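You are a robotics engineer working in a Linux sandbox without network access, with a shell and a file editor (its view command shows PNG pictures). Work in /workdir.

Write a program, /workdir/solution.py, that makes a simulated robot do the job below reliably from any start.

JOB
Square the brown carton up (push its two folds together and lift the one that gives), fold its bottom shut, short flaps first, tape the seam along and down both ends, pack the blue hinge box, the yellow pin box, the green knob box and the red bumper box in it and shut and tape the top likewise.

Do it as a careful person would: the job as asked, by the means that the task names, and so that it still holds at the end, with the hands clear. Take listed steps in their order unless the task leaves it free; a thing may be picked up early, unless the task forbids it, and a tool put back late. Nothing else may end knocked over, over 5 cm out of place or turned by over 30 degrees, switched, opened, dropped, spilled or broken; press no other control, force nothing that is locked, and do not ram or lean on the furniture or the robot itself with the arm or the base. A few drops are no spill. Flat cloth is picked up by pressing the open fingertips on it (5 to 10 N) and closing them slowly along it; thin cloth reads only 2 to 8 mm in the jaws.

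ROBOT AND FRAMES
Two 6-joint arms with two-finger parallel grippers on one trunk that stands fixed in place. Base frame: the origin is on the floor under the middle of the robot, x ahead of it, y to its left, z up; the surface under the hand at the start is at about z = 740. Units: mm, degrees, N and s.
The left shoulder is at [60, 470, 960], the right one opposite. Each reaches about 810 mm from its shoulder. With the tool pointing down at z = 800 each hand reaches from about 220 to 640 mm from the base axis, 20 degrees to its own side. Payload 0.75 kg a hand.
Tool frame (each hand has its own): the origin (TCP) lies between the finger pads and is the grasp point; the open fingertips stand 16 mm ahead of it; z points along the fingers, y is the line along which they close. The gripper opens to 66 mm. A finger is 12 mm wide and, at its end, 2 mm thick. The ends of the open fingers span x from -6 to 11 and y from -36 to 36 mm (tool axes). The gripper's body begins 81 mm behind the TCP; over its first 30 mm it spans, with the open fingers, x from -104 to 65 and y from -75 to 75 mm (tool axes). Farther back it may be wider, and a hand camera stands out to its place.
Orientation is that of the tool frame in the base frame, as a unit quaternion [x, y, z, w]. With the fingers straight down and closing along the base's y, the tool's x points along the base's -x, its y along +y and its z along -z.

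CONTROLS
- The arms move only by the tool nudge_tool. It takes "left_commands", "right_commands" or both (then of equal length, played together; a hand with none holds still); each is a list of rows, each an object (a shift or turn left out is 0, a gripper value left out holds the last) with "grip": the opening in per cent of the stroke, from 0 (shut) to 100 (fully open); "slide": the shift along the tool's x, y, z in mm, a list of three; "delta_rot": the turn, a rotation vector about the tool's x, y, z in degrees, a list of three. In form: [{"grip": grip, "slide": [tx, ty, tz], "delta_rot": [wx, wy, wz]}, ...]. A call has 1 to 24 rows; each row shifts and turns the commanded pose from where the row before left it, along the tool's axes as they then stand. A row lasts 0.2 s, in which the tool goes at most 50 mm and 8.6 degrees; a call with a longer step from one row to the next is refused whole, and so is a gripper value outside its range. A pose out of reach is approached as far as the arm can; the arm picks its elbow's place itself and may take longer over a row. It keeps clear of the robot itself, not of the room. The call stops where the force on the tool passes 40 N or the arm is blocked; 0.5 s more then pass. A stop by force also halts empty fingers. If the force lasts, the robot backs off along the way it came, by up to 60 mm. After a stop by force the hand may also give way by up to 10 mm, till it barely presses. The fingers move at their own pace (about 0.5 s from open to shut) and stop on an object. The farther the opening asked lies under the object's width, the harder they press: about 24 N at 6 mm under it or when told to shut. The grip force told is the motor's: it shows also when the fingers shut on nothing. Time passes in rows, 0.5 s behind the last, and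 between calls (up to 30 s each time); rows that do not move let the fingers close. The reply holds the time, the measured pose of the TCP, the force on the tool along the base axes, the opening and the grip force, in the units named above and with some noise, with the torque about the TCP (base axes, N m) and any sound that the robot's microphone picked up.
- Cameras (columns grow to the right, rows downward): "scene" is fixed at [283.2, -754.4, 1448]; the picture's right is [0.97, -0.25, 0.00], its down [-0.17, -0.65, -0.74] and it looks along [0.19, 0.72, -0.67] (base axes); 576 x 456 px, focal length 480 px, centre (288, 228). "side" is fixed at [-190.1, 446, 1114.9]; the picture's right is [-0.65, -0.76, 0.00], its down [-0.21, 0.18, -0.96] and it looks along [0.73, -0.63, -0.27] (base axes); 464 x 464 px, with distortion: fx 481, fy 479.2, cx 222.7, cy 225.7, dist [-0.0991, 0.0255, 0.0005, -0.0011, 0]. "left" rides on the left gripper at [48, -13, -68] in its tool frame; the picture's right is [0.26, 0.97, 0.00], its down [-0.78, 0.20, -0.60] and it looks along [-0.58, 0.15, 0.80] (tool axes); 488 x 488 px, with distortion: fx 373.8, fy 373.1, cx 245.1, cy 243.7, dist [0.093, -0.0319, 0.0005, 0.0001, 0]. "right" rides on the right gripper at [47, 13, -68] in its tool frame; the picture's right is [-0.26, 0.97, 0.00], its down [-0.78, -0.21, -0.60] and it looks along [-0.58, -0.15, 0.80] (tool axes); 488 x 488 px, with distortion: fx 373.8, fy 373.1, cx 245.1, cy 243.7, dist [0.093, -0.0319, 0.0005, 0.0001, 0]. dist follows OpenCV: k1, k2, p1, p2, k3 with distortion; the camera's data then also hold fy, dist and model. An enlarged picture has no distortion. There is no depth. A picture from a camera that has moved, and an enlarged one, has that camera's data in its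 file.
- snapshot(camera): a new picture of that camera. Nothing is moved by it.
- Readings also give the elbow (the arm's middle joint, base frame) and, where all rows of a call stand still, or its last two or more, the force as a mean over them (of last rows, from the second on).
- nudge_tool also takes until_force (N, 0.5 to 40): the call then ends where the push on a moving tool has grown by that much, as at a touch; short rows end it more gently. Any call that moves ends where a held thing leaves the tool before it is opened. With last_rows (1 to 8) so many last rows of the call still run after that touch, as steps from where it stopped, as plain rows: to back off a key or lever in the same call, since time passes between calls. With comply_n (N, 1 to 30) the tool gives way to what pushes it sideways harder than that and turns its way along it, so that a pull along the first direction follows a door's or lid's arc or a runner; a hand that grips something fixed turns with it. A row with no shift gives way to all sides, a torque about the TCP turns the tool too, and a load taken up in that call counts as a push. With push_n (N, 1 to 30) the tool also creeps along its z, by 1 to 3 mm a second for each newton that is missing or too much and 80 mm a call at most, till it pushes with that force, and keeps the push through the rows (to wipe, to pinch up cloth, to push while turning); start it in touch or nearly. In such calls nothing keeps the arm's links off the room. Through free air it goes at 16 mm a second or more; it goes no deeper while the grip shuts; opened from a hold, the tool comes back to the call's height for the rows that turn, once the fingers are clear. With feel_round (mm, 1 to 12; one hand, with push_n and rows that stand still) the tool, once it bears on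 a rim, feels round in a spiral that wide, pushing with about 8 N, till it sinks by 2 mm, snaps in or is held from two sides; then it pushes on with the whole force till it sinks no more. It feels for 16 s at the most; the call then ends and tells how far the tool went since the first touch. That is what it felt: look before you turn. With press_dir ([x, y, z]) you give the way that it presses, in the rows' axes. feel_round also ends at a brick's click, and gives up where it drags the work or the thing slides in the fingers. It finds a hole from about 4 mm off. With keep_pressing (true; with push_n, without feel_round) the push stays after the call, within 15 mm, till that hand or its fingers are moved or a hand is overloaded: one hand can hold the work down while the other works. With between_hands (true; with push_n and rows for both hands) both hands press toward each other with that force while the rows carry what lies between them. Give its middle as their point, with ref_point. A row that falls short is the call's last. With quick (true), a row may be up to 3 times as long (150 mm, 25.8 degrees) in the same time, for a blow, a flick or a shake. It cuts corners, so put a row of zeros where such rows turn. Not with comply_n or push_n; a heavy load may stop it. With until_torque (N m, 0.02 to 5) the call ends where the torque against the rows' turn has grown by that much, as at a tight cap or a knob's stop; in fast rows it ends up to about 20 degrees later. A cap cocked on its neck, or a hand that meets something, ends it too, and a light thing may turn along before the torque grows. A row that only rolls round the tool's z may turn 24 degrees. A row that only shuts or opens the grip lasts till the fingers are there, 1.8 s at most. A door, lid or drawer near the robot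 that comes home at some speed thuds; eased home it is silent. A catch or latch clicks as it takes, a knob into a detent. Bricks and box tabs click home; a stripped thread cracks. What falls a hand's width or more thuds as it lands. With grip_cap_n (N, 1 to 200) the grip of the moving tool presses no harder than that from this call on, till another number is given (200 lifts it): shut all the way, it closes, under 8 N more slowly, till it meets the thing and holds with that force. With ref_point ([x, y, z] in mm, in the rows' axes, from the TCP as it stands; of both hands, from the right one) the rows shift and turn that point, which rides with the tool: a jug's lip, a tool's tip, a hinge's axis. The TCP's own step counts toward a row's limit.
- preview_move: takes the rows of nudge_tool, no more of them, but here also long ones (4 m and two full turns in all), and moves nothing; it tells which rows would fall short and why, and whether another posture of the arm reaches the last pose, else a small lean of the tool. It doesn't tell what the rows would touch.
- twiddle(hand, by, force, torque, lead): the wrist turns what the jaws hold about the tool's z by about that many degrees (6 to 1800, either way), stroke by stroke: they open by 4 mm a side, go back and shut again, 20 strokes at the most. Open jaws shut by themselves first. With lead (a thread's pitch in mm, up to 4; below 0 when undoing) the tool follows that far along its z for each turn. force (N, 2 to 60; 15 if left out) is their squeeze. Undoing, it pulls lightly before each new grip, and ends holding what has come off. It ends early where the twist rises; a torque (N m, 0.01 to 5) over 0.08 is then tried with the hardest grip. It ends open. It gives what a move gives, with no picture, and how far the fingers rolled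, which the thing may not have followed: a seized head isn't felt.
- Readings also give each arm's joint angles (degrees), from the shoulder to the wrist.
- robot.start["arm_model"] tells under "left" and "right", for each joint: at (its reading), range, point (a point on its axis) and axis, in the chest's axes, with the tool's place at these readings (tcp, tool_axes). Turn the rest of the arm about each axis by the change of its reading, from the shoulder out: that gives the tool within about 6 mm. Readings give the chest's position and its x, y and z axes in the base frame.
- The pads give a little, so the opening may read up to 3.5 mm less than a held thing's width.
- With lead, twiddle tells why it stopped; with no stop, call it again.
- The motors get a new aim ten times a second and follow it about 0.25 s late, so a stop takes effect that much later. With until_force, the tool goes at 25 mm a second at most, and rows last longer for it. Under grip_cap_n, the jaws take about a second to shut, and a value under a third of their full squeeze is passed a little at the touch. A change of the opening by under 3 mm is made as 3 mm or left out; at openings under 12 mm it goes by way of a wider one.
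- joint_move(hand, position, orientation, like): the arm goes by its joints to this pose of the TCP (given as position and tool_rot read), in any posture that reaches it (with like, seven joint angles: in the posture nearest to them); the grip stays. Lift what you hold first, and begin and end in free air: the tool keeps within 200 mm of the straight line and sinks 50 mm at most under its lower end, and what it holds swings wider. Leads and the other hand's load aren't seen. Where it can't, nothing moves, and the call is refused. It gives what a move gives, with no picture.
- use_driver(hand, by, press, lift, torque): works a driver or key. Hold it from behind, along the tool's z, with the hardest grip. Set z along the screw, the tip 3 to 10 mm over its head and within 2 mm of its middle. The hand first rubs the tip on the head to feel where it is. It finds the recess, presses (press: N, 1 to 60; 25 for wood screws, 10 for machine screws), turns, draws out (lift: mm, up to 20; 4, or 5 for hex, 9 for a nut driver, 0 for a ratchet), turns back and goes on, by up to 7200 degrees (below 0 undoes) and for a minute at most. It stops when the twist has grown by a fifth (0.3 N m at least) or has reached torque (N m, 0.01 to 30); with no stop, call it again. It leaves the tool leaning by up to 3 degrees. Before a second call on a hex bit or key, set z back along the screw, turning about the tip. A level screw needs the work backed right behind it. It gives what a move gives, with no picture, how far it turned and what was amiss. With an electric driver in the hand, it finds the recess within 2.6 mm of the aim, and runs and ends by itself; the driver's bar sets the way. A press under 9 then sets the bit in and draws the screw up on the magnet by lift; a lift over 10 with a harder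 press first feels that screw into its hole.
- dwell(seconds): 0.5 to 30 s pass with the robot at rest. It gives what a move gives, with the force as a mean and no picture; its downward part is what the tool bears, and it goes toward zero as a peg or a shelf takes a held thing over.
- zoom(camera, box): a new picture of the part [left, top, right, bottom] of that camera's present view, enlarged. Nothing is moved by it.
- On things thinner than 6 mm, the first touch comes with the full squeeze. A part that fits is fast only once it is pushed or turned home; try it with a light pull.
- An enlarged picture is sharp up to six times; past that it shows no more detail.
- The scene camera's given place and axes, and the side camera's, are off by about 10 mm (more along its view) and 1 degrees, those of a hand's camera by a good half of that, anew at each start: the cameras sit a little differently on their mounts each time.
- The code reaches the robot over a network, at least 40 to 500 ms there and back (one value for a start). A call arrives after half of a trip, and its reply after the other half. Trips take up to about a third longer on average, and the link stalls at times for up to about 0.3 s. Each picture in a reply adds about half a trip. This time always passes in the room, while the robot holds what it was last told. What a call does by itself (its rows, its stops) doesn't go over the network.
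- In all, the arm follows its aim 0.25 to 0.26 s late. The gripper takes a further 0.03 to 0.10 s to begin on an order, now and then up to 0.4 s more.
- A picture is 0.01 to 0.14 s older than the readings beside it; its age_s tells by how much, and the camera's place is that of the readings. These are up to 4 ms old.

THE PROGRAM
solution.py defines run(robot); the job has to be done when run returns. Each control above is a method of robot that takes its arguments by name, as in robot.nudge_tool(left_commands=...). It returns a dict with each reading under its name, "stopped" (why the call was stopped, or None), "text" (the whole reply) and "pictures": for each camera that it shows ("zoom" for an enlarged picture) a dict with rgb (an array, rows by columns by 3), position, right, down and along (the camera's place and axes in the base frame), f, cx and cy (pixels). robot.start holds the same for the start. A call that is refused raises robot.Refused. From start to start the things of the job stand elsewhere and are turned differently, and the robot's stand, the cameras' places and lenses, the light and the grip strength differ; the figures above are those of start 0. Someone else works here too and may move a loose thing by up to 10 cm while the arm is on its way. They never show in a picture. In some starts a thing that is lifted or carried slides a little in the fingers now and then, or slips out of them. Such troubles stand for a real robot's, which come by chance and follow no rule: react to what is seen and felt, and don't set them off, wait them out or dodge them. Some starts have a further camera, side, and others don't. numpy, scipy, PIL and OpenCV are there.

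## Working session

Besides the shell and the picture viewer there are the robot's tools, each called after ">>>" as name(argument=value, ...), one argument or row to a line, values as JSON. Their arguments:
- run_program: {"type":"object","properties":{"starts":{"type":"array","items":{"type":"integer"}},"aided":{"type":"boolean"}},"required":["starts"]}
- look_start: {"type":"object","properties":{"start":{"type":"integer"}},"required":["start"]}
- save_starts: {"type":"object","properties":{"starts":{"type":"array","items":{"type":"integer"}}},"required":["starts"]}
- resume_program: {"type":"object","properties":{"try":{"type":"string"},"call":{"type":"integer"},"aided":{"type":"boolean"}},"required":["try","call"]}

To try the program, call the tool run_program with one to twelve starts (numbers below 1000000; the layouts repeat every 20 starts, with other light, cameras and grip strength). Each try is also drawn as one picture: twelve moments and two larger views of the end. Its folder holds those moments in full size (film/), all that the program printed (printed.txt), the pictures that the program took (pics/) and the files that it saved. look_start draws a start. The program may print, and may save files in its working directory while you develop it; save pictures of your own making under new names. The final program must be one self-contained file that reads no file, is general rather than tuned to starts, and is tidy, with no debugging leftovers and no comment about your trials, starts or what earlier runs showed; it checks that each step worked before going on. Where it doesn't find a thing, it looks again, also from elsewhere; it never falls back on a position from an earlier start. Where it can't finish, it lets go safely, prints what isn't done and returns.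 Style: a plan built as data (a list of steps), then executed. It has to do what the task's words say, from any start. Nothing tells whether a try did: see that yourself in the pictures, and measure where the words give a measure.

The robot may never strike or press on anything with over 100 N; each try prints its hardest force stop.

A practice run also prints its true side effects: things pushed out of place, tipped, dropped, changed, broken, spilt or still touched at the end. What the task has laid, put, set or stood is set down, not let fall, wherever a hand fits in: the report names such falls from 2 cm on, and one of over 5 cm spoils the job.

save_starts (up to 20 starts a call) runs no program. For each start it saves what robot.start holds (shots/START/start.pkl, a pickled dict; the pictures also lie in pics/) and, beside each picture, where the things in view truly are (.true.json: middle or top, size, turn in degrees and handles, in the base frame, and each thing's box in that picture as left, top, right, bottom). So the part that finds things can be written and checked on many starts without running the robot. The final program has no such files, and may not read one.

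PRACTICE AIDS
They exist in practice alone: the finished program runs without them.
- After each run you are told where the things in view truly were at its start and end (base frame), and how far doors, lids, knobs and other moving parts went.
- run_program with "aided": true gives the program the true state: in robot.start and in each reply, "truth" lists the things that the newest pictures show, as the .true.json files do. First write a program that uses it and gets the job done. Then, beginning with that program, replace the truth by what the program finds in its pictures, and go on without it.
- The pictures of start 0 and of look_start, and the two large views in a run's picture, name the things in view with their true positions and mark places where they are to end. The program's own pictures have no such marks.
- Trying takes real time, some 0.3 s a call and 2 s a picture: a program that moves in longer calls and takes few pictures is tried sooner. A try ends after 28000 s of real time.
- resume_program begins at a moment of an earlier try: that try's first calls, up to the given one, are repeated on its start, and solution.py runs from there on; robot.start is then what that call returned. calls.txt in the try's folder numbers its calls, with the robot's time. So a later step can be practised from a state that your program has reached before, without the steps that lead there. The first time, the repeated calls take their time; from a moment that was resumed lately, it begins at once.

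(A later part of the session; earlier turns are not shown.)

```bash
cd /workdir; for s in 11 13 14 17 18 19 0 2; do echo "--- $s"; grep -h "FAILED\|STOPPED\|lead\|sound\|heard" runs/094_start$s/notes.txt | cut -c1-110; done; grep -B28 -A40 "FAILED" runs/094_start18/notes.txt | cut -c1-200
```

```text
--- 11
#116 lead 0.076 Re[-1,-2,-1] f[3,3,-3] w66 | d[-3,-31,0] r[0,0,1] k1 u[0,0,0,0]
   #239 heard rip
   #240 heard rip
   #242 heard rip
   #253 heard rip
   #255 heard rip,rip
   #262 heard rip,rip
   #264 heard rip,rip
   #270 heard rip
   #272 heard rip
   #274 heard rip
   #276 heard snap
FAILED 15 see that the tape gun lies where it did at #335: the tape gun did not lie where it was
#370 lead 0.077 Re[0,0,0] f[-2,0,-1] w66 | d[1,0,6] r[0,0,0] k-2 u[0,0,0,2]
#389 lead 0.053 Re[0,0,-2] f[1,2,-2] w66 | d[4,4,0] r[0,0,0] k-2 u[0,0,0,0]
   #718 heard rip
   #719 heard rip
   #721 heard rip
   #727 heard rip
   #730 heard rip,rip
   #737 heard rip,rip
   #739 heard rip,rip
   #745 heard rip
   #747 heard rip
   #749 heard snap
--- 13
#129 lead 0.014 Re[2,-1,1] f[3,2,-3] w66 | d[-1,0,0] r[0,0,0] k2 u[0,0,0,0]
#132 lead 0.091 Re[2,-1,-1] f[0,0,-1] w66 | d[-2,-1,0] r[0,0,0] k2 u[0,0,0,0]
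   #251 heard rip
   #252 heard rip
   #254 heard rip
   #264 heard rip
   #266 heard rip,rip
   #273 heard rip,rip
   #275 heard rip,rip
   #281 heard rip
   #283 heard rip
   #285 heard snap
#335 lead 0.073 Re[-2,-2,0] f[0,1,-1] w66 | d[-2,0,1] r[0,0,0] k-1 u[0,0,0,2]
#353 lead 0.044 Re[-2,0,5] f[3,2,-3] w66 | d[-1,1,0] r[0,0,0] k-1 u[0,0,0,0]
   #685 heard rip
   #688 heard rip
   #698 heard rip
   #700 heard rip,rip
   #710 heard rip,rip
   #712 heard rip,rip
   #718 heard rip
   #720 heard rip
   #722 heard snap
--- 14
#114 lead 0.039 Re[-1,1,1] f[2,1,-2] w66 | d[-1,-2,0] r[0,0,0] k2 u[0,0,0,0]
#117 lead 0.143 Re[1,-2,1] f[4,1,-2] w66 | d[-4,-3,0] r[0,0,0] k2 u[0,0,0,0]
   #232 heard rip
   #235 heard rip
   #246 heard rip,rip
   #253 heard rip,rip
   #255 heard rip,rip
   #261 heard rip
   #263 heard rip
   #265 heard snap
#317 lead 0.035 Re[0,0,-1] f[-1,0,1] w66 | d[-2,0,-3] r[0,0,0] k-2 u[0,1,0,2]
#320 lead 0.067 Re[1,1,-2] f[1,0,1] w66 | d[-3,0,-3] r[0,0,0] k-2 u[0,1,0,2]
#338 lead 0.035 Re[0,2,1] f[0,0,-2] w66 | d[-2,-3,0] r[0,0,0] k-2 u[0,1,0,0]
#341 lead 0.055 Re[2,-1,-1] f[-2,-1,3] w66 | d[-1,-1,0] r[0,0,0] k-2 u[0,1,0,0]
   #681 heard rip
   #682 heard rip
   #684 heard rip
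   #693 heard rip,rip
   #700 heard rip,rip
   #702 heard rip,rip
   #710 heard rip
   #712 heard rip
   #714 heard snap
--- 17
#129 lead 0.066 Re[0,3,0] f[-4,-5,4] w66 | d[-2,-2,0] r[0,0,0] k1 u[0,0,0,0]
   #255 heard rip
   #258 heard rip
   #268 heard rip
   #270 heard rip,rip
   #277 heard rip,rip
   #279 heard rip,rip
   #282 heard rip
   #285 heard rip
   #287 heard rip
   #289 heard snap
#340 lead 0.097 Re[2,2,3] f[0,-1,-1] w66 | d[-4,0,0] r[0,0,0] k-1 u[0,0,0,1]
#359 lead 0.023 Re[2,2,1] f[4,2,-7] w66 | d[-3,0,0] r[0,0,0] k-2 u[0,1,0,-1]
#362 lead 0.079 Re[3,4,3] f[2,2,-12] w66 | d[-3,-1,0] r[0,0,0] k-2 u[0,1,0,-1]
   #696 heard rip
   #697 heard rip
   #699 heard rip
   #706 heard rip
   #708 heard rip,rip
   #718 heard rip,rip
   #720 heard rip,rip
   #726 heard rip
   #728 heard rip
   #730 heard snap
--- 18
#140 lead 0.049 | d[1,8,0] r[0,0,-1] k1 u[0,0,0,0]
FAILED 6 fold the bottom's far flap at #209: the far flap does not fold
   #318 heard rip
   #319 heard rip
   #321 heard rip
   #334 heard rip
   #341 heard rip,rip
   #343 heard rip,rip
   #349 heard rip
   #351 heard rip
   #355 heard snap
#405 lead 0.037 Re[-1,-1,-1] f[-3,0,0] w66 | d[2,0,9] r[0,1,0] k-0 u[0,0,0,1]
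#408 lead 0.064 Re[-1,-1,-2] f[-2,-1,2] w66 | d[3,0,5] r[0,0,0] k-0 u[0,1,0,1]
#426 lead 0.023 Re[-1,-1,-2] f[-2,-1,1] w66 | d[5,7,0] r[0,0,-1] k-0 u[0,1,0,0]
#429 lead 0.058 Re[0,0,-3] f[-1,-1,6] w66 | d[4,6,0] r[0,0,0] k-0 u[0,1,0,0]
   #749 heard rip
   #750 heard rip
   #752 heard rip
   #762 heard rip,rip
   #769 heard rip,rip
   #771 heard rip,rip
   #777 heard rip
   #779 heard rip
   #781 heard snap
--- 19
#127 lead 0.037 Re[-1,1,-1] f[0,-1,0] w66 | d[-3,5,0] r[0,0,0] k2 u[0,0,0,0]
#130 lead 0.091 Re[-1,-1,1] f[1,1,-2] w66 | d[-3,3,0] r[0,0,0] k2 u[0,0,0,0]
   #244 heard rip
   #245 heard rip
   #247 heard rip
   #256 heard rip
   #258 heard rip,rip
   #265 heard rip,rip
   #267 heard rip,rip
   #273 heard rip
   #275 heard rip
   #279 heard snap
#329 lead 0.114 Re[-2,-2,-4] f[-3,0,0] w66 | d[-1,0,5] r[0,0,0] k-2 u[0,0,0,1]
#348 lead 0.034 Re[-2,-3,-4] f[-6,-3,6] w66 | d[2,5,0] r[0,0,0] k-2 u[0,1,0,0]
#351 lead 0.131 Re[1,-1,-1] f[-2,-1,3] w66 | d[3,5,0] r[0,0,0] k-2 u[0,1,0,0]
   #673 heard rip
   #676 heard rip,rip
   #685 heard rip
   #687 heard rip,rip
   #694 heard rip,rip
   #696 heard rip,rip
   #703 heard rip
   #705 heard rip
   #707 heard rip
   #709 heard snap
--- 0
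#114 lead 0.012 Re[1,2,1] f[0,-3,2] w66 | d[-6,-4,0] r[0,0,0] k1 u[0,0,0,0]
#117 lead 0.051 Re[0,2,0] f[1,0,0] w66 | d[-6,-6,0] r[0,0,0] k1 u[0,0,0,0]
   #230 heard rip
   #231 heard rip
   #233 heard rip
   #241 heard rip
   #243 heard rip,rip
   #250 heard rip,rip
   #252 heard rip,rip
   #258 heard rip
   #260 heard rip
   #262 heard snap
#312 lead 0.052 Re[1,1,0] f[1,0,0] w66 | d[-3,0,-3] r[0,0,0] k-2 u[0,0,0,2]
#330 lead 0.049 Re[0,2,4] f[2,1,-3] w66 | d[-4,-1,0] r[0,0,0] k-2 u[0,0,0,-1]
   #657 heard rip
   #658 heard rip
   #660 heard rip
   #668 heard rip
   #670 heard rip,rip
   #677 heard rip,rip
   #679 heard rip,rip
   #685 heard rip
   #687 heard rip
   #689 heard snap
--- 2
#126 lead 0.068 Re[-1,-2,2] f[5,4,-4] w66 | d[1,1,0] r[0,0,0] k0 u[0,0,0,0]
   #244 heard rip
   #245 heard rip
   #247 heard rip
   #258 heard rip,rip
   #265 heard rip,rip
   #267 heard rip,rip
   #273 heard rip
   #275 heard rip
   #279 heard snap
#329 lead 0.073 Re[-1,0,-2] f[0,0,0] w66 | d[3,0,1] r[0,0,0] k-2 u[0,0,0,1]
#348 lead 0.043 Re[1,0,-3] f[-3,-1,3] w66 | d[3,-1,0] r[0,0,0] k-2 u[0,0,0,0]
   #673 heard rip
   #674 heard rip
   #676 heard rip
   #686 heard rip,rip
   #693 heard rip,rip
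   #695 heard rip,rip
   #701 heard rip
   #703 heard rip
   #705 heard snap
-- 03.ck call 144 71s peak20 [375,-172,876] yaw90 k1 u[0,0,0,0]
== 3 fold the bottom's short flaps
#152 overbent Le[1,-1,1] f[2,-2,-5] w0 Re[-1,-1,-4] f[-2,-4,3] w0 | d[1,10,0] r[0,0,0] k1 u[127,0,133,0]
#158 saw carton q0.26 at[380,-173,876] 91 moved[-3,0] 0 err[7,-1,0] 0.4 k1/1 u[75,0,60,0]/[74,0,78,0]
-- 04.ck call 159 43s peak15 [373,-172,876] yaw90 k1 u[74,0,78,0]
== 4 bring the carton into place
#164 pinched Re[-1,-1,-3] f[-2,-1,5] w3 | d[1,7,0] r[0,0,0] k1 u[74,0,78,0]
#171 saw carton q0.25 at[386,-193,876] 128 moved[1,-8] -1 err[9,-1,0] 0.4 k2/2 u[75,0,79,0]/[74,0,78,0]
-- 05.ck call 172 28s peak9 [377,-192,876] yaw128 k2 u[74,0,78,0]
== 5 hold the bottom's short flaps flat
#186 wedged twist 6 Re[1,0,1] f[-1,-1,2] w58 | d[9,6,0] r[0,0,5] k-0 u[89,0,93,0]
#190 saw carton q0.17 at[381,-188,876] 134 moved[-5,5] 5 err[6,1,0] 0.4 k0/-0 u[90,0,90,0]/[90,0,94,0]
-- 06.ck call 191 38s peak10 [375,-189,876] yaw133 k-0 u[90,0,94,0]
== 6 fold the bottom's far flap
#196 goal 12 felt 28 torque 460 tip [ 60.1 -49.7 124. ] Le[-20,-14,2] f[-2,0,-4] w66 Re[-3,-1,-3] f[0,0,6] w51 | d[5,32,2] r[0,1,3] k2 u[86,0,93,9]
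#197 goal 40 felt 35 torque 400 tip [ 52.7 -49.1 106.6] Le[3,0,4] f[-2,-7,-10] w66 Re[-2,-2,-4] f[0,0,7] w51 | d[4,32,1] r[0,1,3] k2 u[86,0,93,13]
#198 goal 47 felt 39 torque 445 tip [ 52.  -49.4  99.3] Le[7,3,4] f[-3,-7,-11] w66 Re[-2,-3,-3] f[0,0,7] w51 | d[3,33,1] r[0,1,3] k2 u[86,0,93,15]
#199 goal 51 felt 42 torque 534 tip [ 52.  -49.4  94.3] Le[8,5,2] f[-4,-7,-11] w66 Re[-2,-3,-4] f[-1,0,8] w51 | d[3,33,1] r[0,0,3] k2 u[86,0,92,16]
#200 goal 54 felt 44 torque 624 tip [ 51.4 -48.3  92. ] Le[9,4,3] f[-7,-3,-12] w65 Re[-2,-4,-4] f[1,2,6] w51 | d[3,34,1] r[0,0,3] k2 u[86,0,92,18]
#201 goal 56 felt 48 torque 714 tip [ 52.3 -45.3  89.6] Le[7,4,3] f[-6,-6,-14] w66 Re[-3,-4,-4] f[2,2,6] w51 | d[3,34,1] r[0,1,3] k2 u[86,0,93,22]
#202 goal 60 felt 50 torque 800 tip [ 52.3 -44.1  87.8] Le[7,4,5] f[-5,-10,-17] w66 Re[-3,-5,-4] f[2,2,6] w51 | d[3,35,1] r[0,0,3] k2 u[86,0,93,24]
#203 goal 62 felt 51 torque 850 tip [ 50.2 -44.3  86.7] Le[9,3,5] f[-6,-7,-20] w66 Re[-2,-6,-4] f[2,3,7] w51 | d[2,35,0] r[0,0,3] k2 u[86,0,92,24]
#204 goal 63 felt 53 torque 850 tip [ 51.8 -44.4  84.4] Le[8,5,4] f[-3,-12,-19] w66 Re[-3,-6,-4] f[2,3,7] w51 | d[2,36,0] r[0,0,3] k2 u[87,0,93,24]
#205 goal 65 felt 53 torque 850 tip [ 51.1 -44.4  83.7] Le[9,4,5] f[-2,-13,-20] w65 Re[-3,-7,-5] f[3,4,6] w51 | d[2,36,0] r[0,0,3] k2 u[87,0,93,24]
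#206 goal 65 felt 53 torque 850 tip [ 51.1 -44.4  83.4] Le[9,5,5] f[-1,-16,-21] w66 Re[-3,-7,-5] f[3,4,7] w51 | d[2,36,0] r[0,0,3] k2 u[87,0,93,24]
#207 goal 65 felt 54 torque 850 tip [ 50.9 -44.9  81.9] Le[10,5,4] f[-4,-10,-21] w66 Re[-3,-7,-5] f[3,4,6] w51 | d[2,36,0] r[0,0,3] k2 u[87,0,93,24]
#208 goal 66 felt 55 torque 850 tip [ 50.8 -44.7  81.6] Le[10,5,5] f[-4,-10,-22] w66 Re[-3,-8,-5] f[4,5,6] w51 | d[1,37,0] r[0,0,3] k2 u[87,0,93,24]
#209 goal 67 felt 55 torque 850 tip [ 50.8 -44.7  80.8] Le[10,5,4] f[-3,-12,-23] w65 Re[-4,-8,-5] f[4,4,6] w51 | d[2,37,0] r[0,0,3] k2 u[87,0,93,24]
FAILED 6 fold the bottom's far flap at #209: the far flap does not fold
#209 let go
#209 failed Le[10,5,4] f[-3,-12,-23] w65 Re[-4,-8,-5] f[4,4,6] w51 | d[2,37,0] r[0,0,3] k2 u[87,0,93,24]
#219 let go done | d[2,30,0] r[0,0,3] k2 u[74,1,88,11]
#223 saw carton q0.25 at[365,-207,876] 137 moved[-16,-19] 3 err[7,0,0] 0.4 k2/2 u[78,0,88,12]/[74,1,88,11]
== 4 bring the carton into place
#227 pinched Re[1,-1,-5] f[-3,-2,8] w2 | d[6,5,0] r[0,0,0] k2 u[74,1,88,11]
#234 saw carton q0.22 at[383,-186,876] 129 moved[-2,-1] -0 err[8,-1,0] 0.5 k1/2 u[80,0,85,12]/[74,1,85,11]
-- 05.ck call 235 24s peak8 [375,-186,876] yaw128 k2 u[74,1,85,11]
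== 5 hold the bottom's short flaps flat
#246 wedged twist 7 Re[1,1,0] f[-3,-3,5] w57 | d[8,5,1] r[0,0,0] k1 u[84,1,95,11]
#249 saw carton q0.24 at[380,-183,876] 130 moved[-3,3] 1 err[7,0,0] 0.5 k2/1 u[90,0,90,9]/[84,1,95,11]
-- 06.ck call 250 37s peak19 [373,-184,877] yaw129 k1 u[84,1,95,11]
== 6 fold the bottom's far flap
#254 goal 21 felt 25 torque 460 tip [ 56.2 -57.3 117.7] Le[-5,-3,-1] f[-6,-1,-1] w65 Re[-1,-1,-1] f[-1,0,6] w58 | d[5,8,1] r[-1,0,1] k0 u[86,1,96,26]
#255 goal 37 felt 35 torque 401 tip [ 54.  -48.2 108.1] Le[0,-1,3] f[-1,-8,-9] w66 Re[-2,-2,-2] f[-1,0,6] w58 | d[5,8,0] r[0,0,1] k0 u[86,1,96,36]
#256 goal 47 felt 43 torque 412 tip [ 53.7 -44.   97.8] Le[2,0,2] f[-2,-5,-13] w66 Re[-2,-2,-2] f[-2,-1,7] w58 | d[5,9,0] r[0,0,2] k0 u[86,1,96,45]
#257 goal 55 felt 55 torque 444 tip [ 55.1 -35.4  87.2] Le[-2,-1,0] f[-3,-3,-8] w66 Re[-3,-1,-3] f[-1,-1,8] w58 | d[6,9,1] r[0,0,2] k1 u[87,1,97,58]
#258 goal 67 felt 69 torque 432 tip [ 56.5 -28.1  73.8] Le[-5,-2,-1] f[-3,0,-10] w66 Re[-3,0,-3] f[-1,-1,8] w59 | d[7,10,1] r[0,0,2] k1 u[88,1,97,73]
#259 goal 81 felt 79 torque 400 tip [ 56.1 -27.6  62.6] Le[-4,-2,1] f[0,-1,-12] w66 Re[-3,-1,-3] f[-2,-1,8] w59 | d[6,10,0] r[0,0,2] k1 u[89,1,97,84]
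#260 goal 88 felt 85 torque 414 tip [ 55.9 -27.6  56.1] Le[-4,-2,1] f[1,-1,-8] w66 Re[-3,-1,-4] f[-2,-1,9] w60 | d[6,10,0] r[0,0,2] k1 u[90,1,97,90]
#267 saw carton q0.25 at[377,-187,876] 132 moved[-4,-4] 3 err[7,-2,0] 0.5 k0/1 u[90,0,90,90]/[90,1,90,90]
-- 07.ck call 268 44s peak16 [369,-185,876] yaw132 k1 u[90,1,90,90]
== 7 fold the bottom's near flap
#272 goal 15 felt 15 force 6.0 Le[-4,-3,3] f[-7,3,-16] w66 Re[-1,-1,-4] f[2,2,3] w66 | d[6,5,0] r[0,0,2] k1 u[90,15,90,90]
#273 goal 30 felt 29 force 5.7 Le[-5,-3,3] f[-6,2,-17] w66 Re[-2,-1,-3] f[0,1,2] w66 | d[6,5,0] r[0,0,2] k1 u[90,29,90,90]
#274 goal 44 felt 44 force 5.5 Le[-5,-3,3] f[-5,4,-18] w66 Re[-1,0,-3] f[0,0,0] w66 | d[6,5,0] r[0,0,2] k1 u[90,45,90,90]
#275 goal 59 felt 59 force 5.2 Le[-5,-3,3] f[-3,3,-16] w66 Re[-1,0,-1] f[-2,-2,0] w66 | d[6,5,0] r[0,0,2] k1 u[90,60,90,90]
#276 goal 74 felt 73 force 5.0 Le[-5,-3,3] f[-1,1,-14] w66 Re[-1,1,-1] f[-2,-2,-1] w65 | d[5,5,0] r[0,0,2] k1 u[90,75,90,90]
#277 goal 88 felt 87 force 5.0 Le[-8,-5,3] f[0,0,-14] w66 Re[0,1,-1] f[-4,-3,0] w65 | d[6,6,0] r[0,0,2] k0 u[90,90,90,90]
#279 left off Le[-2,-1,-4] f[-1,2,0] w66 Re[-1,0,0] f[-3,-2,-11] w65 | d[5,7,0] r[0,0,2] k0 u[90,90,90,90]
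#288 saw carton q0.28 at[375,-188,876] 132 moved[5,4] 2 err[8,-1,0] 0.4 k0/0 u[90,90,90,90]/[90,90,90,90]
-- 08.ck call 289 66s peak21 [367,-186,876] yaw131 k0 u[90,90,90,90]
== 8 hold the bottom shut
-- 09.ck call 290 1s peak21 [367,-186,876] yaw131 k0 u[90,90,90,90]
== 9 take the tape gun
#293 saw tape q0.31 at[480,-552,769] 11 moved[1,0] 0
#302 glance tape True q0.27 moved[0,-1,1] 0 err[10,-3,1] 0.9
#303 at the thing Le[-1,-1,4] f[-2,5,-19] w66 Re[1,-4,0] f[5,0,-3] w50 | d[6,5,0] r[0,0,0] k0 u[90,90,90,90]
#306 hold[-39,-15,0] phi45 tw-1 roller[-457,71,-157] Le[-1,-1,4] f[-2,4,-19] w66 Re[1,-3,0] f[9,-1,-10] w22 | d[6,5,0] r[0,0,0] k0 u[90,90,90,90] | roller[-457,66,-159] lean90
#309 hold[-38,-15,-1] phi46 tw-0 roller[-319,135,-165] Le[-1,-1,4] f[-2,4,-19] w66 Re[2,0,-3] f[-1,1,4] w22 | d[6,5,0] r[0,0,0] k0 u[90,90,90,90] | roller[-321,139,-167] lean-14
```

```bash
cd /workdir; cat src/55_shut.py
```

```text
# ---------------------------------------------------------------- folding an end shut

def on_flap(side, angle, radius, gap=0.0):
    """A point on an upper flap's outer face, in the carton's frame, and that face's normal."""
    out = (X, Y, -X, -Y)[side]
    reach, crease = (Carton.FLANK, Carton.LONG_CREASE) if side % 2 else (Carton.END, Carton.SHORT_CREASE)
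    normal, along = out * cos(angle) + Z * sin(angle), Z * cos(angle) - out * sin(angle)
    return (reach - Carton.CARD / 2) * out + crease * Z + radius * along + (2 + gap) * normal, normal


def fold_short_flaps(job):
    """Both hands bend the short flaps far past flat, since the card springs back."""
    rig, carton = job.rig, job.carton

    def push(hand, angle, force=0.0, gap=0.0):
        side = Carton.LEFT if hand == "left" else Carton.RIGHT
        point, normal = on_flap(side, angle, np.interp(angle, (0, 90), (65, 55)), gap)
        along = down(-SIDE[hand] * X, np.interp(angle, (0, 135), (40, 64)))
        return (carton.pose @ fingertip(point, along, Z)).pushing(-force * carton.pose.R @ normal)

    paths = {h: [push(h, 0, 0, 25)] + [push(h, a, 4 * min(1, a / 50)) for a in np.linspace(0, 124, 14)] for h in HANDS}
    for hand in HANDS:
        rig.grip(hand, 0)
        rig.travel(hand, *paths[hand])
    rig.move_both(paths, step=8)
    rig.wait(4)
    note(job, "overbent")
    rig.move_both({h: [push(h, 105), push(h, 85), push(h, 60), push(h, 60).back(90)] for h in HANDS}, step=12)
    carton.upper[Carton.SHORT] = 75
    rig.park("left")
    see(job, job.carton)
    if carton.upper[Carton.SHORT].min() < 55:
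        raise Failed("a short flap does not stay folded")


def wedge_short_flaps(job):
    """The right hand's jaws open between the short flaps' edges, beside the far flap's sweep, and take them down flat."""
    rig, carton = job.rig, job.carton
    if carton.upper[Carton.FAR] > 40:   # it keeps them down already
        return

    def wedge(z, twist):
        return carton.pose @ fingertip(vec(0, 37, z), -Z, rz(twist) @ -Y)

    angle = np.maximum(carton.upper[Carton.SHORT], 70).mean()
    depth = 2 + (Carton.END - Carton.CARD / 2 - Carton.FLAP * sin(angle) - 34.5) / 0.445   # the fingers taper
    entry, end = Carton.SHORT_CREASE + Carton.FLAP * cos(angle) - depth, Carton.SHORT_CREASE - 2 - depth
    twist = max(range(-12, 13), key=lambda t: min(2.5, rig.arms["right"].room([wedge(175, t), wedge(20, t)])) - abs(t) / 20)
    rig.grip("right", 36)
    rig.travel("right", wedge(175, twist), wedge(20, twist))
    rig.move("right", wedge(100, twist))
    rig.settle(["right"], 1.5)
    rig.move("right", wedge(entry, twist), step=10)
    rig.grip("right", 66)
    rig.move("right", *[wedge(z, twist).pushing(-3 * Z) for z in (min(entry, end + 9), end)], step=5)
    job.wedged = True
    if rig.width("right") > 63:
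        raise Failed("the fingers miss the short flaps' edges")
    rig.grip("right", rig.width("right") + 3)
    for force in (2, 4, 6, 8):
        rig.move("right", wedge(end, twist).pushing(-force * Z))
        if rig.pose("right").p[2] < rig.aimed("right").p[2] + 2:
            break
    rig.move("right", wedge(end, twist).pushing(-2 * Z))
    carton.upper[Carton.SHORT] = 90
    note(job, f"wedged twist {twist}")
    see(job, carton, "left")


def keep_wedge(job):
    """Ease or press the wedge: too deep, its hand is in the far flap's way; too high, the short flaps are."""
    aimed = job.rig.aimed("right")
    high = job.rig.pose("right").p[2] - aimed.p[2]
    if job.wedged and not -5 < high < 3:
        job.rig.move("right", aimed.pushing(np.clip(aimed.force - 0.35 * high * Z, -8, 5)))


CRADLE = axes((-0.71, 0.36, -0.6), y=vec(0, 0.857, 0.515))   # one finger on the far flap, one beside the far wall
UPPER_TIP, LOWER_TIP = vec(3, 34, 16), vec(3, -34, 16)


def far_radius(angle):
    """The finger starts near the flap's edge and slides inward, so that the other one clears the wall."""
    return np.interp(angle, (20, 55, 85), (72, 61, 55))


def push_far(pose, angle, force=0.0, gap=0.0, inward=0.0):
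    point, _ = on_flap(Carton.FAR, angle, far_radius(angle), gap)
    _, normal = on_flap(Carton.FAR, angle - np.interp(angle, (10, 30, 75, 90), (0, 6, 6, 0)), 0)
    return (pose @ Pose(point + 55 * X - CRADLE @ UPPER_TIP, CRADLE)).pushing(pose.R @ (inward * Y - force * normal))


def push_near(pose, angle, force=0.0, gap=0.0):
    point, _ = on_flap(Carton.NEAR, angle, np.interp(angle, (35, 90), (75, 53)), gap)
    _, normal = on_flap(Carton.NEAR, min(90, angle + 18), 0)
    return (pose @ fingertip(point - 45 * X, -Z, X, -1)).pushing(-force * pose.R @ normal)


def hold_seam(pose, up=0.0, force=0.0, x=45.0):
    """The left hand's open fingers, one on each long flap."""
    return (pose @ fingertip(vec(x, 0, Carton.LID + up), down(-X, 40), Z)).pushing(-force * Z)


def flap_angle(side, tip):
    """How far a long flap is folded that a fingertip (in the carton's frame) lies on."""
    return atan2(Carton.FLANK - tip[1] * (1 if side == Carton.NEAR else -1), tip[2] - Carton.LONG_CREASE)


def spring(angle, rest):
    """The share of its full torque that a flap, at rest at one angle, puts up at another."""
    return np.clip((angle - rest) / max(10, rest), 0, 1)


def fold_far_flap(job):
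    """The left hand folds the far flap, while the right hand keeps the carton from sliding."""
    rig, carton, pose = job.rig, job.carton, job.carton.pose
    angle = rest = carton.upper[Carton.FAR]
    rig.grip("left", 66)
    rig.travel("left", push_far(pose, rest, gap=25), *[push_far(pose, a) for a in np.linspace(rest, 90, 7)])
    rig.move("left", push_far(pose, rest), step=8)
    torque = 460.0
    for _ in range(14):
        keep_wedge(job)
        goal = min(angle + 12, 88)
        rig.move("left", *[push_far(pose, a, torque / far_radius(a) * spring(a, rest))
                           for a in np.linspace(angle, goal, 4)[1:]], step=7)
        angle = carton.upper[Carton.FAR] = max(rest, flap_angle(Carton.FAR, pose.inv()(rig.pose("left")(UPPER_TIP))))
        note(job, f"goal {goal:.0f} felt {angle:.0f} torque {torque:.0f} tip {pose.inv()(rig.pose('left')(UPPER_TIP))}")
        if angle >= 80:
            break
        torque = np.clip(torque + np.clip((goal - angle - 1) * 12, -60, 90), 250, 850)
    else:
        raise Failed("the far flap does not fold")
    rig.move("left", push_far(pose, 90, 12, inward=1), step=6)
    carton.upper[[*Carton.SHORT, Carton.FAR]] = 90
    if job.wedged:
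        pull_wedge(job)
    see(job, carton)
    carton.pose = pose


def pull_wedge(job):
    job.wedged, pose = False, job.rig.aimed("right")
    job.rig.grip("right", 40)
    job.rig.move("right", pose + 25 * Z, pose + 145 * Z, step=15)


def hold_flaps(job):
    rig, pose = job.rig, job.carton.pose
    if not job.flaps_held:
        rig.grip("left", 66)
        rig.travel("left", hold_seam(pose, 35, x=50), hold_seam(pose))
        rig.move("left", hold_seam(pose, 8), hold_seam(pose), hold_seam(pose, force=18), step=6)
        job.flaps_held, job.carton.upper = True, np.full(4, 90.0)


def fold_near_flap(job):
    """The right hand folds the near flap against the left hand, which then holds both down."""
    rig, carton = job.rig, job.carton
    first = carton.pose

    def felt():   # the left hand's lower finger lies on the far wall
        carton.pose = first + first.R[:, 1] * (first.inv()(rig.pose("left")(LOWER_TIP))[1] + Carton.FLANK + 2)
        return carton.pose

    pose, force = felt(), 6.0
    angle = rest = carton.upper[Carton.NEAR]
    rig.grip("right", 66)
    rig.travel("right", push_near(pose, rest, gap=22) + 50 * Z, *[push_near(pose, a) for a in np.linspace(rest, 90, 7)])
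    rig.move("right", push_near(pose, rest, gap=22), push_near(pose, rest), step=10)
    for _ in range(12):
        goal = min(angle + 15, 90)
        path = [push_near(pose, a, force * spring(a, rest)) for a in np.linspace(angle, goal, 4)[1:]]
        rig.move_both({"right": path,
                       "left": [push_far(first, 90, 12, inward=1.5 - p.force @ first.R[:, 1]) for p in path]}, step=7)
        pose = felt()
        angle = carton.upper[Carton.NEAR] = max(rest, flap_angle(Carton.NEAR, pose.inv()(rig.pose("right")(LOWER_TIP))))
        note(job, f"goal {goal:.0f} felt {angle:.0f} force {force:.1f}")
        if angle >= 80:
            break
        force = np.clip(force + np.clip((goal - angle - 3) * 0.1, -1, 1), 5, 11)
    else:
        raise Failed("the near flap does not fold")
    rig.move_both({"right": [push_near(pose, 90, 16)], "left": [push_far(first, 90, 9, inward=1)]}, step=5)
    pose, carton.upper[Carton.NEAR] = felt(), 90
    rig.move("left", push_far(pose, 90), *[push_far(pose, 90, gap=gap) - 20 * pose.R[:, 1] for gap in (25, 60)], step=10)
    note(job, "left off")
    hold_flaps(job)
    rig.move("right", push_near(pose, 90), push_near(pose, 90, gap=50), step=10)
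    see(job, job.carton)
    if max(carton.pose.inv()(rig.pose("left")([UPPER_TIP, LOWER_TIP]))[:, 2]) > Carton.LID + 14:
        job.flaps_held = False
        raise Failed("the long flaps do not lie flat")
```

```bash
cd /workdir; grep -B22 -A12 "FAILED" runs/094_start11/notes.txt | cut -c1-180; cat src/60_tape.py
```

```text
#288 down Re[3,-1,1] f[-5,1,0] w20 | d[1,2,0] r[0,0,0] k2 u[90,90,90,90] | roller[-473,-33,-157] lean81
-- 14.ck call 291 41s peak12 [378,-191,877] yaw127 k0 u[90,90,90,90]
== 14 check the bottom's tape
#295 saw carton q0.26 at[384,-193,876] 128 moved[4,-2] -0 err[7,-2,0] -0.2 k2/2 u[90,90,90,90]/[90,90,90,90]
   tape True [23,26,27,27,29,31,33,33]
   tape True [39,38,39,38,38]
#299 saw carton q0.23 at[383,-189,876] 128 moved[-2,4] -0 err[5,2,0] -0.2 k1/2 u[90,90,90,90]/[90,90,90,90]
   tape True [33,33,33,32,32,35,35,34]
   tape True [39,38,35,39,38]
-- 15.ck call 301 21s peak10 [378,-191,876] yaw128 k2 u[90,90,90,90]
== 15 see that the tape gun lies where it did
#304 saw tape q0.32 at[552,-542,769] 16 moved[76,12] 5 err[6,-3,0] 0.6
#307 saw tape q0.30 at[552,-542,769] 16 moved[0,0] 0 err[6,-3,0] 0.8
#307 gun back 77 mm 6 deg | d[3,5,0] r[0,0,0] k0 u[90,90,90,90]
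#310 saw tape q0.31 at[552,-542,769] 16 moved[0,0] -0 err[6,-3,0] 0.6
#316 glance tape True q0.23 moved[0,-1,3] -0 err[6,-4,3] 0.4
#317 at the thing Re[3,0,2] f[1,0,-2] w50 | d[1,5,0] r[0,0,0] k2 u[90,90,90,90]
#320 hold[-37,-15,0] phi45 tw0 roller[-484,-26,-154] Re[3,0,2] f[-5,2,0] w22 | d[1,5,0] r[0,0,0] k2 u[90,90,90,90] | roller[-477,-29,-159] lean90
#323 hold[-37,-15,-1] phi46 tw-1 roller[-322,79,-167] Re[0,3,-5] f[-1,0,5] w22 | d[1,5,0] r[0,0,0] k2 u[90,90,90,90] | roller[-317,81,-169] lean-23
#326 hold[-38,-15,1] phi47 tw1 roller[-207,5,-60] Re[0,2,-2] f[-5,-1,3] w22 | d[1,5,0] r[0,0,0] k2 u[90,90,90,90] | roller[-208,-1,-63] lean-0
#327 hold[-37,-15,1] phi47 tw1 roller[-207,5,-60] Re[0,2,-2] f[-5,-1,3] w22 | d[1,5,0] r[0,0,0] k2 u[90,90,90,90] | roller[-208,-1,-63] lean-1
#333 down Re[2,2,4] f[1,1,-11] w22 | d[1,5,0] r[0,0,0] k2 u[90,90,90,90] | roller[-446,41,-159] lean90
FAILED 15 see that the tape gun lies where it did at #335: the tape gun did not lie where it was
#335 let go
#335 failed Re[1,4,1] f[-18,4,12] w50 | d[1,5,0] r[0,0,0] k2 u[90,90,90,90]
#340 let go done | d[1,5,0] r[0,0,0] k2 u[90,90,90,90]
#344 saw carton q0.28 at[384,-191,876] 128 moved[2,-2] 0 err[7,1,0] -0.2 k2/2 u[90,90,90,90]/[90,90,90,90]
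== 15 see that the tape gun lies where it did
#347 saw tape q0.30 at[480,-550,769] 10 moved[4,4] 0 err[7,-3,0] -0.8
#347 gun back 6 mm 0 deg Re[1,1,-5] f[-7,-1,7] w66 | d[3,5,0] r[0,0,0] k2 u[90,90,90,90]
-- 16.ck call 348 9s peak3 [378,-191,876] yaw128 k2 u[90,90,90,90]
== 16 lay the carton on its side
#357 tips clamped Le[-2,-1,1] f[8,-9,1] w34 Re[1,-1,1] f[-11,11,0] w34 | d[3,5,1] r[0,0,1] k2 u[90,90,90,90] l[[122,24,23],[123,51,0]] r[[-129,55,1],[-130,24,19]] low0
#359 tips 2 Le[-3,-1,-7] f[5,-11,4] w34 Re[2,-1,0] f[-7,13,0] w34 | d[-21,-1,43] r[35,-2,-11] k2 u[90,90,90,90] l[[123,24,25],[124,52,2]] r[[-127,54,3],[-128,23,21]] low14
#360 tips 3 Le[-4,0,0] f[6,-16,-1] w34 Re[2,-2,-2] f[-4,14,1] w34 | d[-36,-7,53] r[59,-11,-19] k2 u[90,90,90,90] l[[123,25,26],[124,53,4]] r[[-126,55,6],[-127,24,24]] low42


# ---------------------------------------------------------------- taping

TAIL = 45.0   # how far the tape goes down each end
CLIMB, PLUMB, DESCENT = -12.0, 10.0, 60.0   # the gun's lean on the first end, on the seam and on the last end


def gun_over(carton, x, up, lean):
    """The gun's pose with its roller over the seam's line, so far above the shut end."""
    R = ry(lean) @ np.column_stack([-Z, -X, Y])
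    return carton @ Pose(vec(x, 0, Carton.LID + up) - R @ Gun.ROLLER, R)


def gun_ways(job, lying):
    """The tool's poses that raise the lying gun on its head, and those that carry it to the carton."""
    grasp, ways = job.hold.inv() if job.hold else Gun.GRASP, []
    over = gun_over(job.carton.pose, -175, -52, CLIMB)(grasp.p)
    for swing in (100, 70, 40, -100, -70):
        rising = []
        for angle in (0, 10, 20, 30, 40, 48, 55, 62, 70):
            pose = lying.turned(lying.R[:, 1] * angle, lying(vec(153, 0, -Gun.HEIGHT)))
            pose = pose + (lying(grasp.p) - pose(grasp.p)) * (1, 1, 0)
            rising.append(pose.turned(Z * swing * angle / 70, pose(grasp.p)) @ grasp)
        first, last = lying.yaw + swing, job.carton.pose.yaw + 90 - 360 * (swing < 0)
        carried = [Pose(rising[-1].p + 60 * Z + share * (over - rising[-1].p - 60 * Z),
                        axes(rz(first + (last - first) * (0.1 + 0.9 * share)) @ X, x=-Z) @ grasp.R)
                   for share in np.linspace(0, 1, 7)]
        ways.append((job.rig.arms["right"].room(rising + carried), rising, carried))
    return max(ways, key=lambda way: way[0])[1:]


def take_gun(job):
    rig, gun = job.rig, job.gun
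    take(job, "right", gun, lambda: (Gun.GRASP, sum(gun_ways(job, gun.pose), [])), 50, 200)
    gun.rest()
    job.hold = Gun.GRASP.inv()
    job.gun_home = job.gun_home or gun.pose
    rising, carried = gun_ways(job, gun.pose)
    rig.wait()
    see_roller(job)
    rig.load["right"] = (2.0, np.zeros(3))
    rig.move("right", *rising[1:], step=12, swing=4)
    see_roller(job)
    rig.load["right"] = (Gun.WEIGHT, job.hold(Gun.BALANCE))
    rig.held["right"] = [np.c_[job.hold(Gun.BALLS[:, :3]), Gun.BALLS[:, 3]]]
    rig.move("right", *carried, step=20, swing=6)
    see_roller(job)


def roll(job, x, up, lean, along=0.0, press=0.0):
    """The tool's pose that has the roller at a place, pushing along the seam and down.

    The gun twists between the soft pads, so the hand turns past it by as much.
    """
    pose = job.carton.pose
    gun, force = gun_over(pose, x, up, lean), pose.R @ vec(along, 0, -press)
    tool = gun @ job.hold.inv()
    job.rig.point["right"] = job.hold(Gun.ROLLER)
    torque = np.cross(gun(Gun.ROLLER) - tool.p, force) + np.cross(gun(Gun.BALANCE) - tool.p, Gun.WEIGHT * Z)
    return tool.turned(gun.R[:, 2] * (torque @ gun.R[:, 2]) / 120, tool.p).pushing(force)


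def pin(pose, up=0.0, force=0.0, along=0.0):
    """The left hand's shut fingers on the far flap, out of the gun's way."""
    tool = fingertip(vec(80, -66, Carton.LID + up), down(rz(-55) @ -X, 30), Z)
    return (pose @ tool).pushing(pose.R @ vec(along, 0, -force))


def unrolling(rig):
    """Whether tape was heard to come off the roll, without tearing."""
    sounds = rig.heard()
    return "rip" in sounds and "snap" not in sounds


def tape_first_end(job):
    """Roll up the right end wall."""
    rig, carton, wall = job.rig, job.carton, -Carton.END - Gun.ROLLER_RADIUS
    holding = rig.aimed("left").pushing(-24 * Z)
    for force in (5.5, 7.5, 9):
        rig.move("right", roll(job, wall - 15, -TAIL, CLIMB), step=8)
        rig.settle(["right"], 1.5)
        rig.heard()
        rig.move_both({"right": [roll(job, wall, -TAIL, CLIMB), roll(job, wall, -TAIL, CLIMB, force)],
                       "left": [holding, holding.pushing(holding.force - 3 * carton.pose.R[:, 0])]}, step=3)
        rig.move("right", roll(job, wall, 10 - TAIL, CLIMB, force), step=5)
        x, _, up = see_roller(job)
        taken = "rip" in rig.heard()
        if taken:
            rig.move("right", roll(job, wall, 8 - TAIL - up, CLIMB, force), step=6)
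            rig.heard()
            note(job, "wall top", "right")
        carton.pose = carton.pose @ Pose(max(0, x - wall) * X)   # it may slide under the push
        if taken:
            break
        rig.move_both({"right": [roll(job, wall - 15, 10 - TAIL, CLIMB)], "left": [holding]}, step=8)
    else:
        raise Failed("the tape does not take on the first end")
    way = ((-138, 4, CLIMB), (-139, 25, CLIMB), (-130, 35, 0), (-112, 30, PLUMB))
    rig.move_both({"right": [roll(job, *place) for place in way], "left": [holding] * 4}, step=8)


def roll_along(job, x):
    job.rig.move("right", roll(job, x, Gun.ROLLER_RADIUS, PLUMB, 0.5, 9), step=8)
    return norm((see_roller(job) - (x, 0, Gun.ROLLER_RADIUS)) / (20, 25, 9)) < 1


def tape_seam(job):
    """Roll along the seam; once the tape holds the flaps, the left hand makes way."""
    rig, pose = job.rig, job.carton.pose
    for x in (-112, -102):
        rig.move("right", roll(job, x, 30, PLUMB), step=8)
        see_roller(job)
        rig.move("right", roll(job, x, 24, PLUMB))
        rig.settle(["right"], 1.5)
        rig.move("right", roll(job, x, Gun.ROLLER_RADIUS, PLUMB), step=4)
        if roll_along(job, x + 2):
            break
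        rig.move("right", roll(job, -139, 10, PLUMB), roll(job, -139, 30, PLUMB), step=8)
    if not (roll_along(job, -45) and unrolling(rig)):
        raise Failed("the tape does not take on the seam")
    holding, job.flaps_held = rig.aimed("left"), False
    rig.move("left", holding.pushing(0 * Z), holding + 25 * Z, step=8)
    note(job, "left off", "left")
    rig.grip("left", 0)
    rig.travel("left", pin(pose, 30), pin(pose))
    rig.move("left", pin(pose, 5), pin(pose), pin(pose, force=14), step=6)
    if not all(roll_along(job, x) and unrolling(rig) for x in (30, 112)):
        raise Failed("the roller leaves the seam")
    note(job, "rolled", "left")


def tape_last_end(job):
    """Roll down the left end wall and tilt the blade into the tape."""
    rig, carton, pose = job.rig, job.carton, job.carton.pose
    rig.move("right", *[roll(job, *place) for place in ((114, 14, PLUMB), (124, 28, 15), (150, 24, 35))], step=10, swing=5)
    aim = -16
    for _ in range(3):
        rig.move("right", roll(job, 158, aim, DESCENT), step=10, swing=5)
        rig.settle(["right"], 10, tries=2)
        up = see_roller(job)[2]
        if up < -4:
            break
        aim -= up + 10
    rig.move_both({"right": [roll(job, 130, aim, DESCENT), roll(job, 130, aim, DESCENT, -5.5)],
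                   "left": [pin(pose, force=18), pin(pose, force=22, along=3)]}, step=4)
    for _ in range(3):
        x, _, up = see_roller(job)
        if x < Carton.END:
            raise Failed("the roller has missed the last end")
        if up < 4 - TAIL:
            break
        aim -= up + TAIL
        rig.move("right", roll(job, 130, aim, DESCENT, -5.5), step=6)
    if not unrolling(rig):
        raise Failed("the tape does not take on the last end")
    carton.pose = pose @ Pose((x - Carton.END - Gun.ROLLER_RADIUS) * X)
    for x, lean in ((138, 32), (138, 24), (134, 20)):
        rig.move("right", roll(job, x, -TAIL, lean, -4), step=6, swing=3)
        note(job, "cut", "right")
        if "snap" in rig.heard():
            break
    else:
        raise Failed("the blade does not cut the tape")
    rig.move_both({"right": [roll(job, 146, -TAIL, 30), roll(job, 180, 8 - TAIL, 25), roll(job, 180, 40, 10)],
                   "left": [pin(pose, force=12)] * 3}, step=15)
    rig.move("left", pin(pose), pin(pose, 40), step=10)
    carton.taped = True
    rig.park("left")


def lift_gun_off(job):
    """If the gun is at the carton, take it back over the top to the right end."""
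    gun = job.carton.pose.inv() @ job.rig.aimed("right") @ job.hold
    (x, y, up), lean = gun(Gun.ROLLER) - Carton.LID * Z, atan2(-gun.R[0, 0], -gun.R[2, 0])
    if abs(x) > 195 or abs(y) > 50:
        return
    way = [(-175, max(up, -TAIL), CLIMB)] if x < -130 else [(x, 50, lean), (min(x, 100), 50, 0), (-175, 50, CLIMB)]
    if x > 130 and up < 30:
        way[:1] = [(180, up + 8, lean), (180, 40, 10)]
    job.rig.move("right", *[roll(job, *place) for place in way], step=25)


def put_gun_back(job):
    """Go back along the way that the gun came, from wherever on it the hand is."""
    rig = job.rig
    lift_gun_off(job)
    fit_hold(job, rig.look("right"))
    rising, carried = gun_ways(job, job.gun_home)
    way = [*rising, rising[-1] + 15 * Z, *carried]
    here = np.argmin([norm(rig.aimed("right").gap(pose)) for pose in way])
    rig.point["right"] = np.zeros(3)
    if here >= len(rising):
        rig.move("right", *way[here:len(rising) - 1:-1], step=25, swing=6)
        rig.move("right", rising[-1], step=10)
    rig.load["right"], rig.held["right"] = (2.0, np.zeros(3)), []
    rig.move("right", *rising[here::-1], step=12, swing=4)
    rig.load["right"] = (0.0, np.zeros(3))
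    rig.move("right", rising[0])
    note(job, "down", "right")
    rig.grip("right", 50)
    job.hold, job.gun.pose, rig.blocks[Gun.name] = None, job.gun_home, job.gun
    rig.move("right", rising[0].back(90), step=15)


def check_gun(job):
    shift, twist = see(job, job.gun).gap(job.gun_home)
    note(job, f"gun back {shift:.0f} mm {twist:.0f} deg")
    if shift > 35 or twist > 20:
        take_gun(job)
        put_gun_back(job)
        raise Failed("the tape gun did not lie where it was")


def tape_shows(picture, carton, points):
    """Whether most of these points of the seam's line are redder than the card on both sides."""
    middle, *sides = [picture.redness(carton.pose(points + y * Y)) for y in (0, 40, -40)]
    return (middle > np.max(sides, 0) + 0.08).mean() > 0.7


def check_tape(job):
    """Look at both ends; the tape has to show along the seam and down each of them."""
    carton = job.carton
    for hand in ("right", "left"):
        end = SIDE[hand] * (Carton.END - 0.7)
        seam = np.linspace((0, 0, Carton.LID), (0.9 * end, 0, Carton.LID), 8)
        tail = np.linspace((end, 0, Carton.LID - 12), (end, 0, Carton.LID - 32), 5)
        eyes = []
        for _ in range(3):
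            picture = look_at(job.rig, hand, carton.pose(np.vstack([seam[::2], tail])), eyes, distance=380)
            if picture and recognise(picture, carton) and all(tape_shows(picture, carton, p) for p in (seam, tail)):
                break
        else:
            raise Failed(f"the tape does not show at the {hand} end")
    job.rig.park("left")
```

```bash
cd /workdir; awk '/== 9 take/,/== 14 check/' runs/094_start11/notes.txt | grep -v heard | cut -c1-220
```

```text
== 9 take the tape gun
#213 saw tape q0.30 at[475,-553,769] 10 moved[-1,0] 0
#222 glance tape True q0.23 moved[1,-1,2] 0 err[6,-4,2] 0.1
#223 at the thing Le[-1,-2,5] f[1,-3,-25] w66 Re[2,-1,-1] f[-1,0,-2] w50 | d[4,4,0] r[0,0,0] k2 u[90,90,90,90]
#226 hold[-38,-15,-3] phi45 tw0 roller[-455,47,-155] Le[-1,-2,5] f[1,-3,-25] w66 Re[3,-1,-1] f[-3,1,-4] w22 | d[4,4,0] r[0,0,0] k2 u[90,90,90,90] | roller[-449,42,-159] lean90
#229 hold[-38,-15,-2] phi46 tw0 roller[-286,134,-164] Le[-1,-1,5] f[1,-3,-25] w66 Re[2,1,-2] f[-3,1,7] w22 | d[4,4,0] r[0,0,0] k2 u[90,90,90,90] | roller[-287,138,-167] lean-20
#232 hold[-38,-15,-2] phi46 tw0 roller[-210,4,-59] Le[0,-1,5] f[1,-3,-25] w66 Re[1,0,-1] f[2,1,0] w22 | d[4,4,0] r[0,0,0] k2 u[90,90,90,90] | roller[-214,-1,-61] lean0
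-- 10.ck call 233 87s peak23 [376,-192,876] yaw128 k2 u[90,90,90,90]
== 10 tape the bottom's first end
#241 hold[-38,-15,-2] phi46 tw-7 roller[-136,3,-32] Le[1,-1,5] f[1,0,-24] w66 Re[1,-5,3] f[-11,5,9] w24 | d[4,3,0] r[0,0,0] k2 u[90,90,90,90] | roller[-138,-2,-35] lean-12
#242 wall top Le[2,-1,5] f[1,0,-23] w66 Re[0,-5,2] f[-14,5,8] w24 | d[4,3,0] r[0,0,0] k2 u[90,90,90,90] | roller[-138,-2,-7] lean-12
-- 11.ck call 244 34s peak29 [377,-192,876] yaw128 k2 u[90,90,90,90]
== 11 tape the bottom's seam
#246 hold[-41,-15,-3] phi46 tw-1 roller[-112,-2,28] Le[2,0,5] f[-1,1,-28] w66 Re[-3,2,2] f[-8,-4,6] w22 | d[4,3,0] r[0,0,0] k2 u[90,90,90,90] | roller[-115,-4,27] lean11
#254 hold[-41,-15,-3] phi46 tw-0 roller[-113,-1,13] Le[1,-1,5] f[-1,3,-25] w66 Re[1,-2,2] f[-7,-3,-4] w22 | d[4,4,0] r[0,0,0] k2 u[90,90,90,90] | roller[-117,-6,12] lean11
#256 hold[-41,-15,-3] phi46 tw-0 roller[-48,3,14] Le[1,-1,5] f[-1,2,-26] w66 Re[-1,-4,2] f[-2,0,-4] w22 | d[4,4,0] r[0,0,0] k2 u[90,90,90,90] | roller[-52,-1,12] lean11
#257 left off Le[1,1,-3] f[0,-1,0] w66 Re[-2,-4,2] f[-3,-1,-4] w22 | d[4,3,0] r[0,0,0] k2 u[90,90,90,90] | roller[-52,-1,12] lean11
#263 hold[-41,-15,-3] phi46 tw-0 roller[26,-1,13] Le[0,-1,6] f[-1,1,-16] w0 Re[2,-2,1] f[-4,-2,-6] w22 | d[4,3,0] r[0,0,0] k2 u[90,90,90,90] | roller[22,-5,12] lean11
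#265 hold[-41,-15,-3] phi46 tw-0 roller[110,-1,13] Le[0,0,6] f[-1,1,-16] w0 Re[2,-2,1] f[-4,-3,-5] w22 | d[4,3,0] r[0,0,0] k2 u[90,90,90,90] | roller[104,-4,12] lean11
#265 rolled Le[0,0,6] f[-1,1,-16] w0 Re[2,-2,1] f[-4,-3,-5] w22 | d[4,3,0] r[0,0,0] k2 u[90,90,90,90] | roller[104,-4,12] lean11
-- 12.ck call 266 80s peak29 [377,-191,876] yaw128 k2 u[90,90,90,90]
== 12 tape the bottom's last end
#269 hold[-41,-15,-2] phi46 tw-0 roller[153,0,-7] Le[0,0,6] f[-1,2,-16] w0 Re[1,-2,5] f[-1,-2,4] w22 | d[4,2,0] r[0,0,0] k2 u[90,90,90,90] | roller[148,-4,-3] lean62
#271 hold[-41,-15,-2] phi46 tw9 roller[138,0,-18] Le[-1,0,5] f[-1,1,-24] w0 Re[-4,2,4] f[3,-9,7] w24 | d[4,2,0] r[0,0,0] k2 u[90,90,90,90] | roller[134,1,-14] lean58
#273 hold[-41,-15,-2] phi46 tw9 roller[138,2,-40] Le[-1,0,5] f[-2,2,-24] w0 Re[-7,3,7] f[5,-6,4] w24 | d[4,2,0] r[0,0,0] k2 u[90,90,90,90] | roller[135,5,-37] lean59
#275 hold[-41,-15,-2] phi46 tw9 roller[138,3,-45] Le[-1,0,5] f[-2,2,-24] w0 Re[-7,3,7] f[5,-7,4] w24 | d[4,2,0] r[0,0,0] k2 u[90,90,90,90] | roller[135,4,-41] lean59
#276 cut Le[-1,0,5] f[-1,1,-23] w0 Re[-2,1,0] f[3,-5,4] w24 | d[1,2,0] r[0,0,0] k2 u[90,90,90,90] | roller[140,3,-46] lean31
-- 13.ck call 280 56s peak28 [378,-191,876] yaw128 k2 u[90,90,90,90]
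== 13 put the tape gun back
#282 hold[-44,-15,-4] phi43 tw2 roller[-168,-9,52] Re[0,-1,2] f[-6,-1,4] w22 | d[1,2,0] r[0,0,0] k2 u[90,90,90,90] | roller[-168,-11,49] lean-14
#288 down Re[3,-1,1] f[-5,1,0] w20 | d[1,2,0] r[0,0,0] k2 u[90,90,90,90] | roller[-473,-33,-157] lean81
-- 14.ck call 291 41s peak12 [378,-191,877] yaw127 k0 u[90,90,90,90]
== 14 check the bottom's tape
```

```bash
cd /workdir; sed -n 278,294p runs/094_start11/calls.txt | cut -c1-260; ls runs/094_start11 | head -40; ls runs/094_start11/pics | sed -n 60,90p
```

```text
278 559.6 s nudge_tool
279 563.3 s nudge_tool
280 564.5 s dwell
281 569.1 s nudge_tool
282 569.3 s snapshot
283 575.5 s nudge_tool
284 577.3 s nudge_tool
285 578.4 s nudge_tool
286 584.0 s nudge_tool
287 587.6 s nudge_tool
288 588.5 s nudge_tool
289 589.6 s nudge_tool
290 591.6 s nudge_tool
291 592.8 s dwell
292 593.9 s nudge_tool
293 598.2 s nudge_tool
294 599.4 s dwell
01.ck
02.ck
03.ck
04.ck
05.ck
06.ck
07.ck
08.ck
09.ck
10.ck
11.ck
12.ck
13.ck
14.ck
15.ck
16.ck
17.ck
18.ck
19.ck
20.ck
21.ck
22.ck
23.ck
24.ck
25.ck
26.ck
27.ck
28.ck
29.ck
30.ck
31.ck
32.ck
33.ck
34.ck
35.ck
36.ck
37.ck
calls.txt
f335.ck
film
247_right.png
252_right.json
252_right.png
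261_right.json
261_right.png
266_right.json
266_right.png
269_right.json
269_right.png
272_right.json
272_right.png
282_right.json
282_right.png
287_right.json
287_right.png
295_right.json
295_right.png
298_right.json
298_right.png
305_right.json
305_right.png
307_right.json
307_right.png
312_right.json
312_right.png
314_right.json
314_right.png
316_right.json
316_right.png
318_right.json
318_right.png
```

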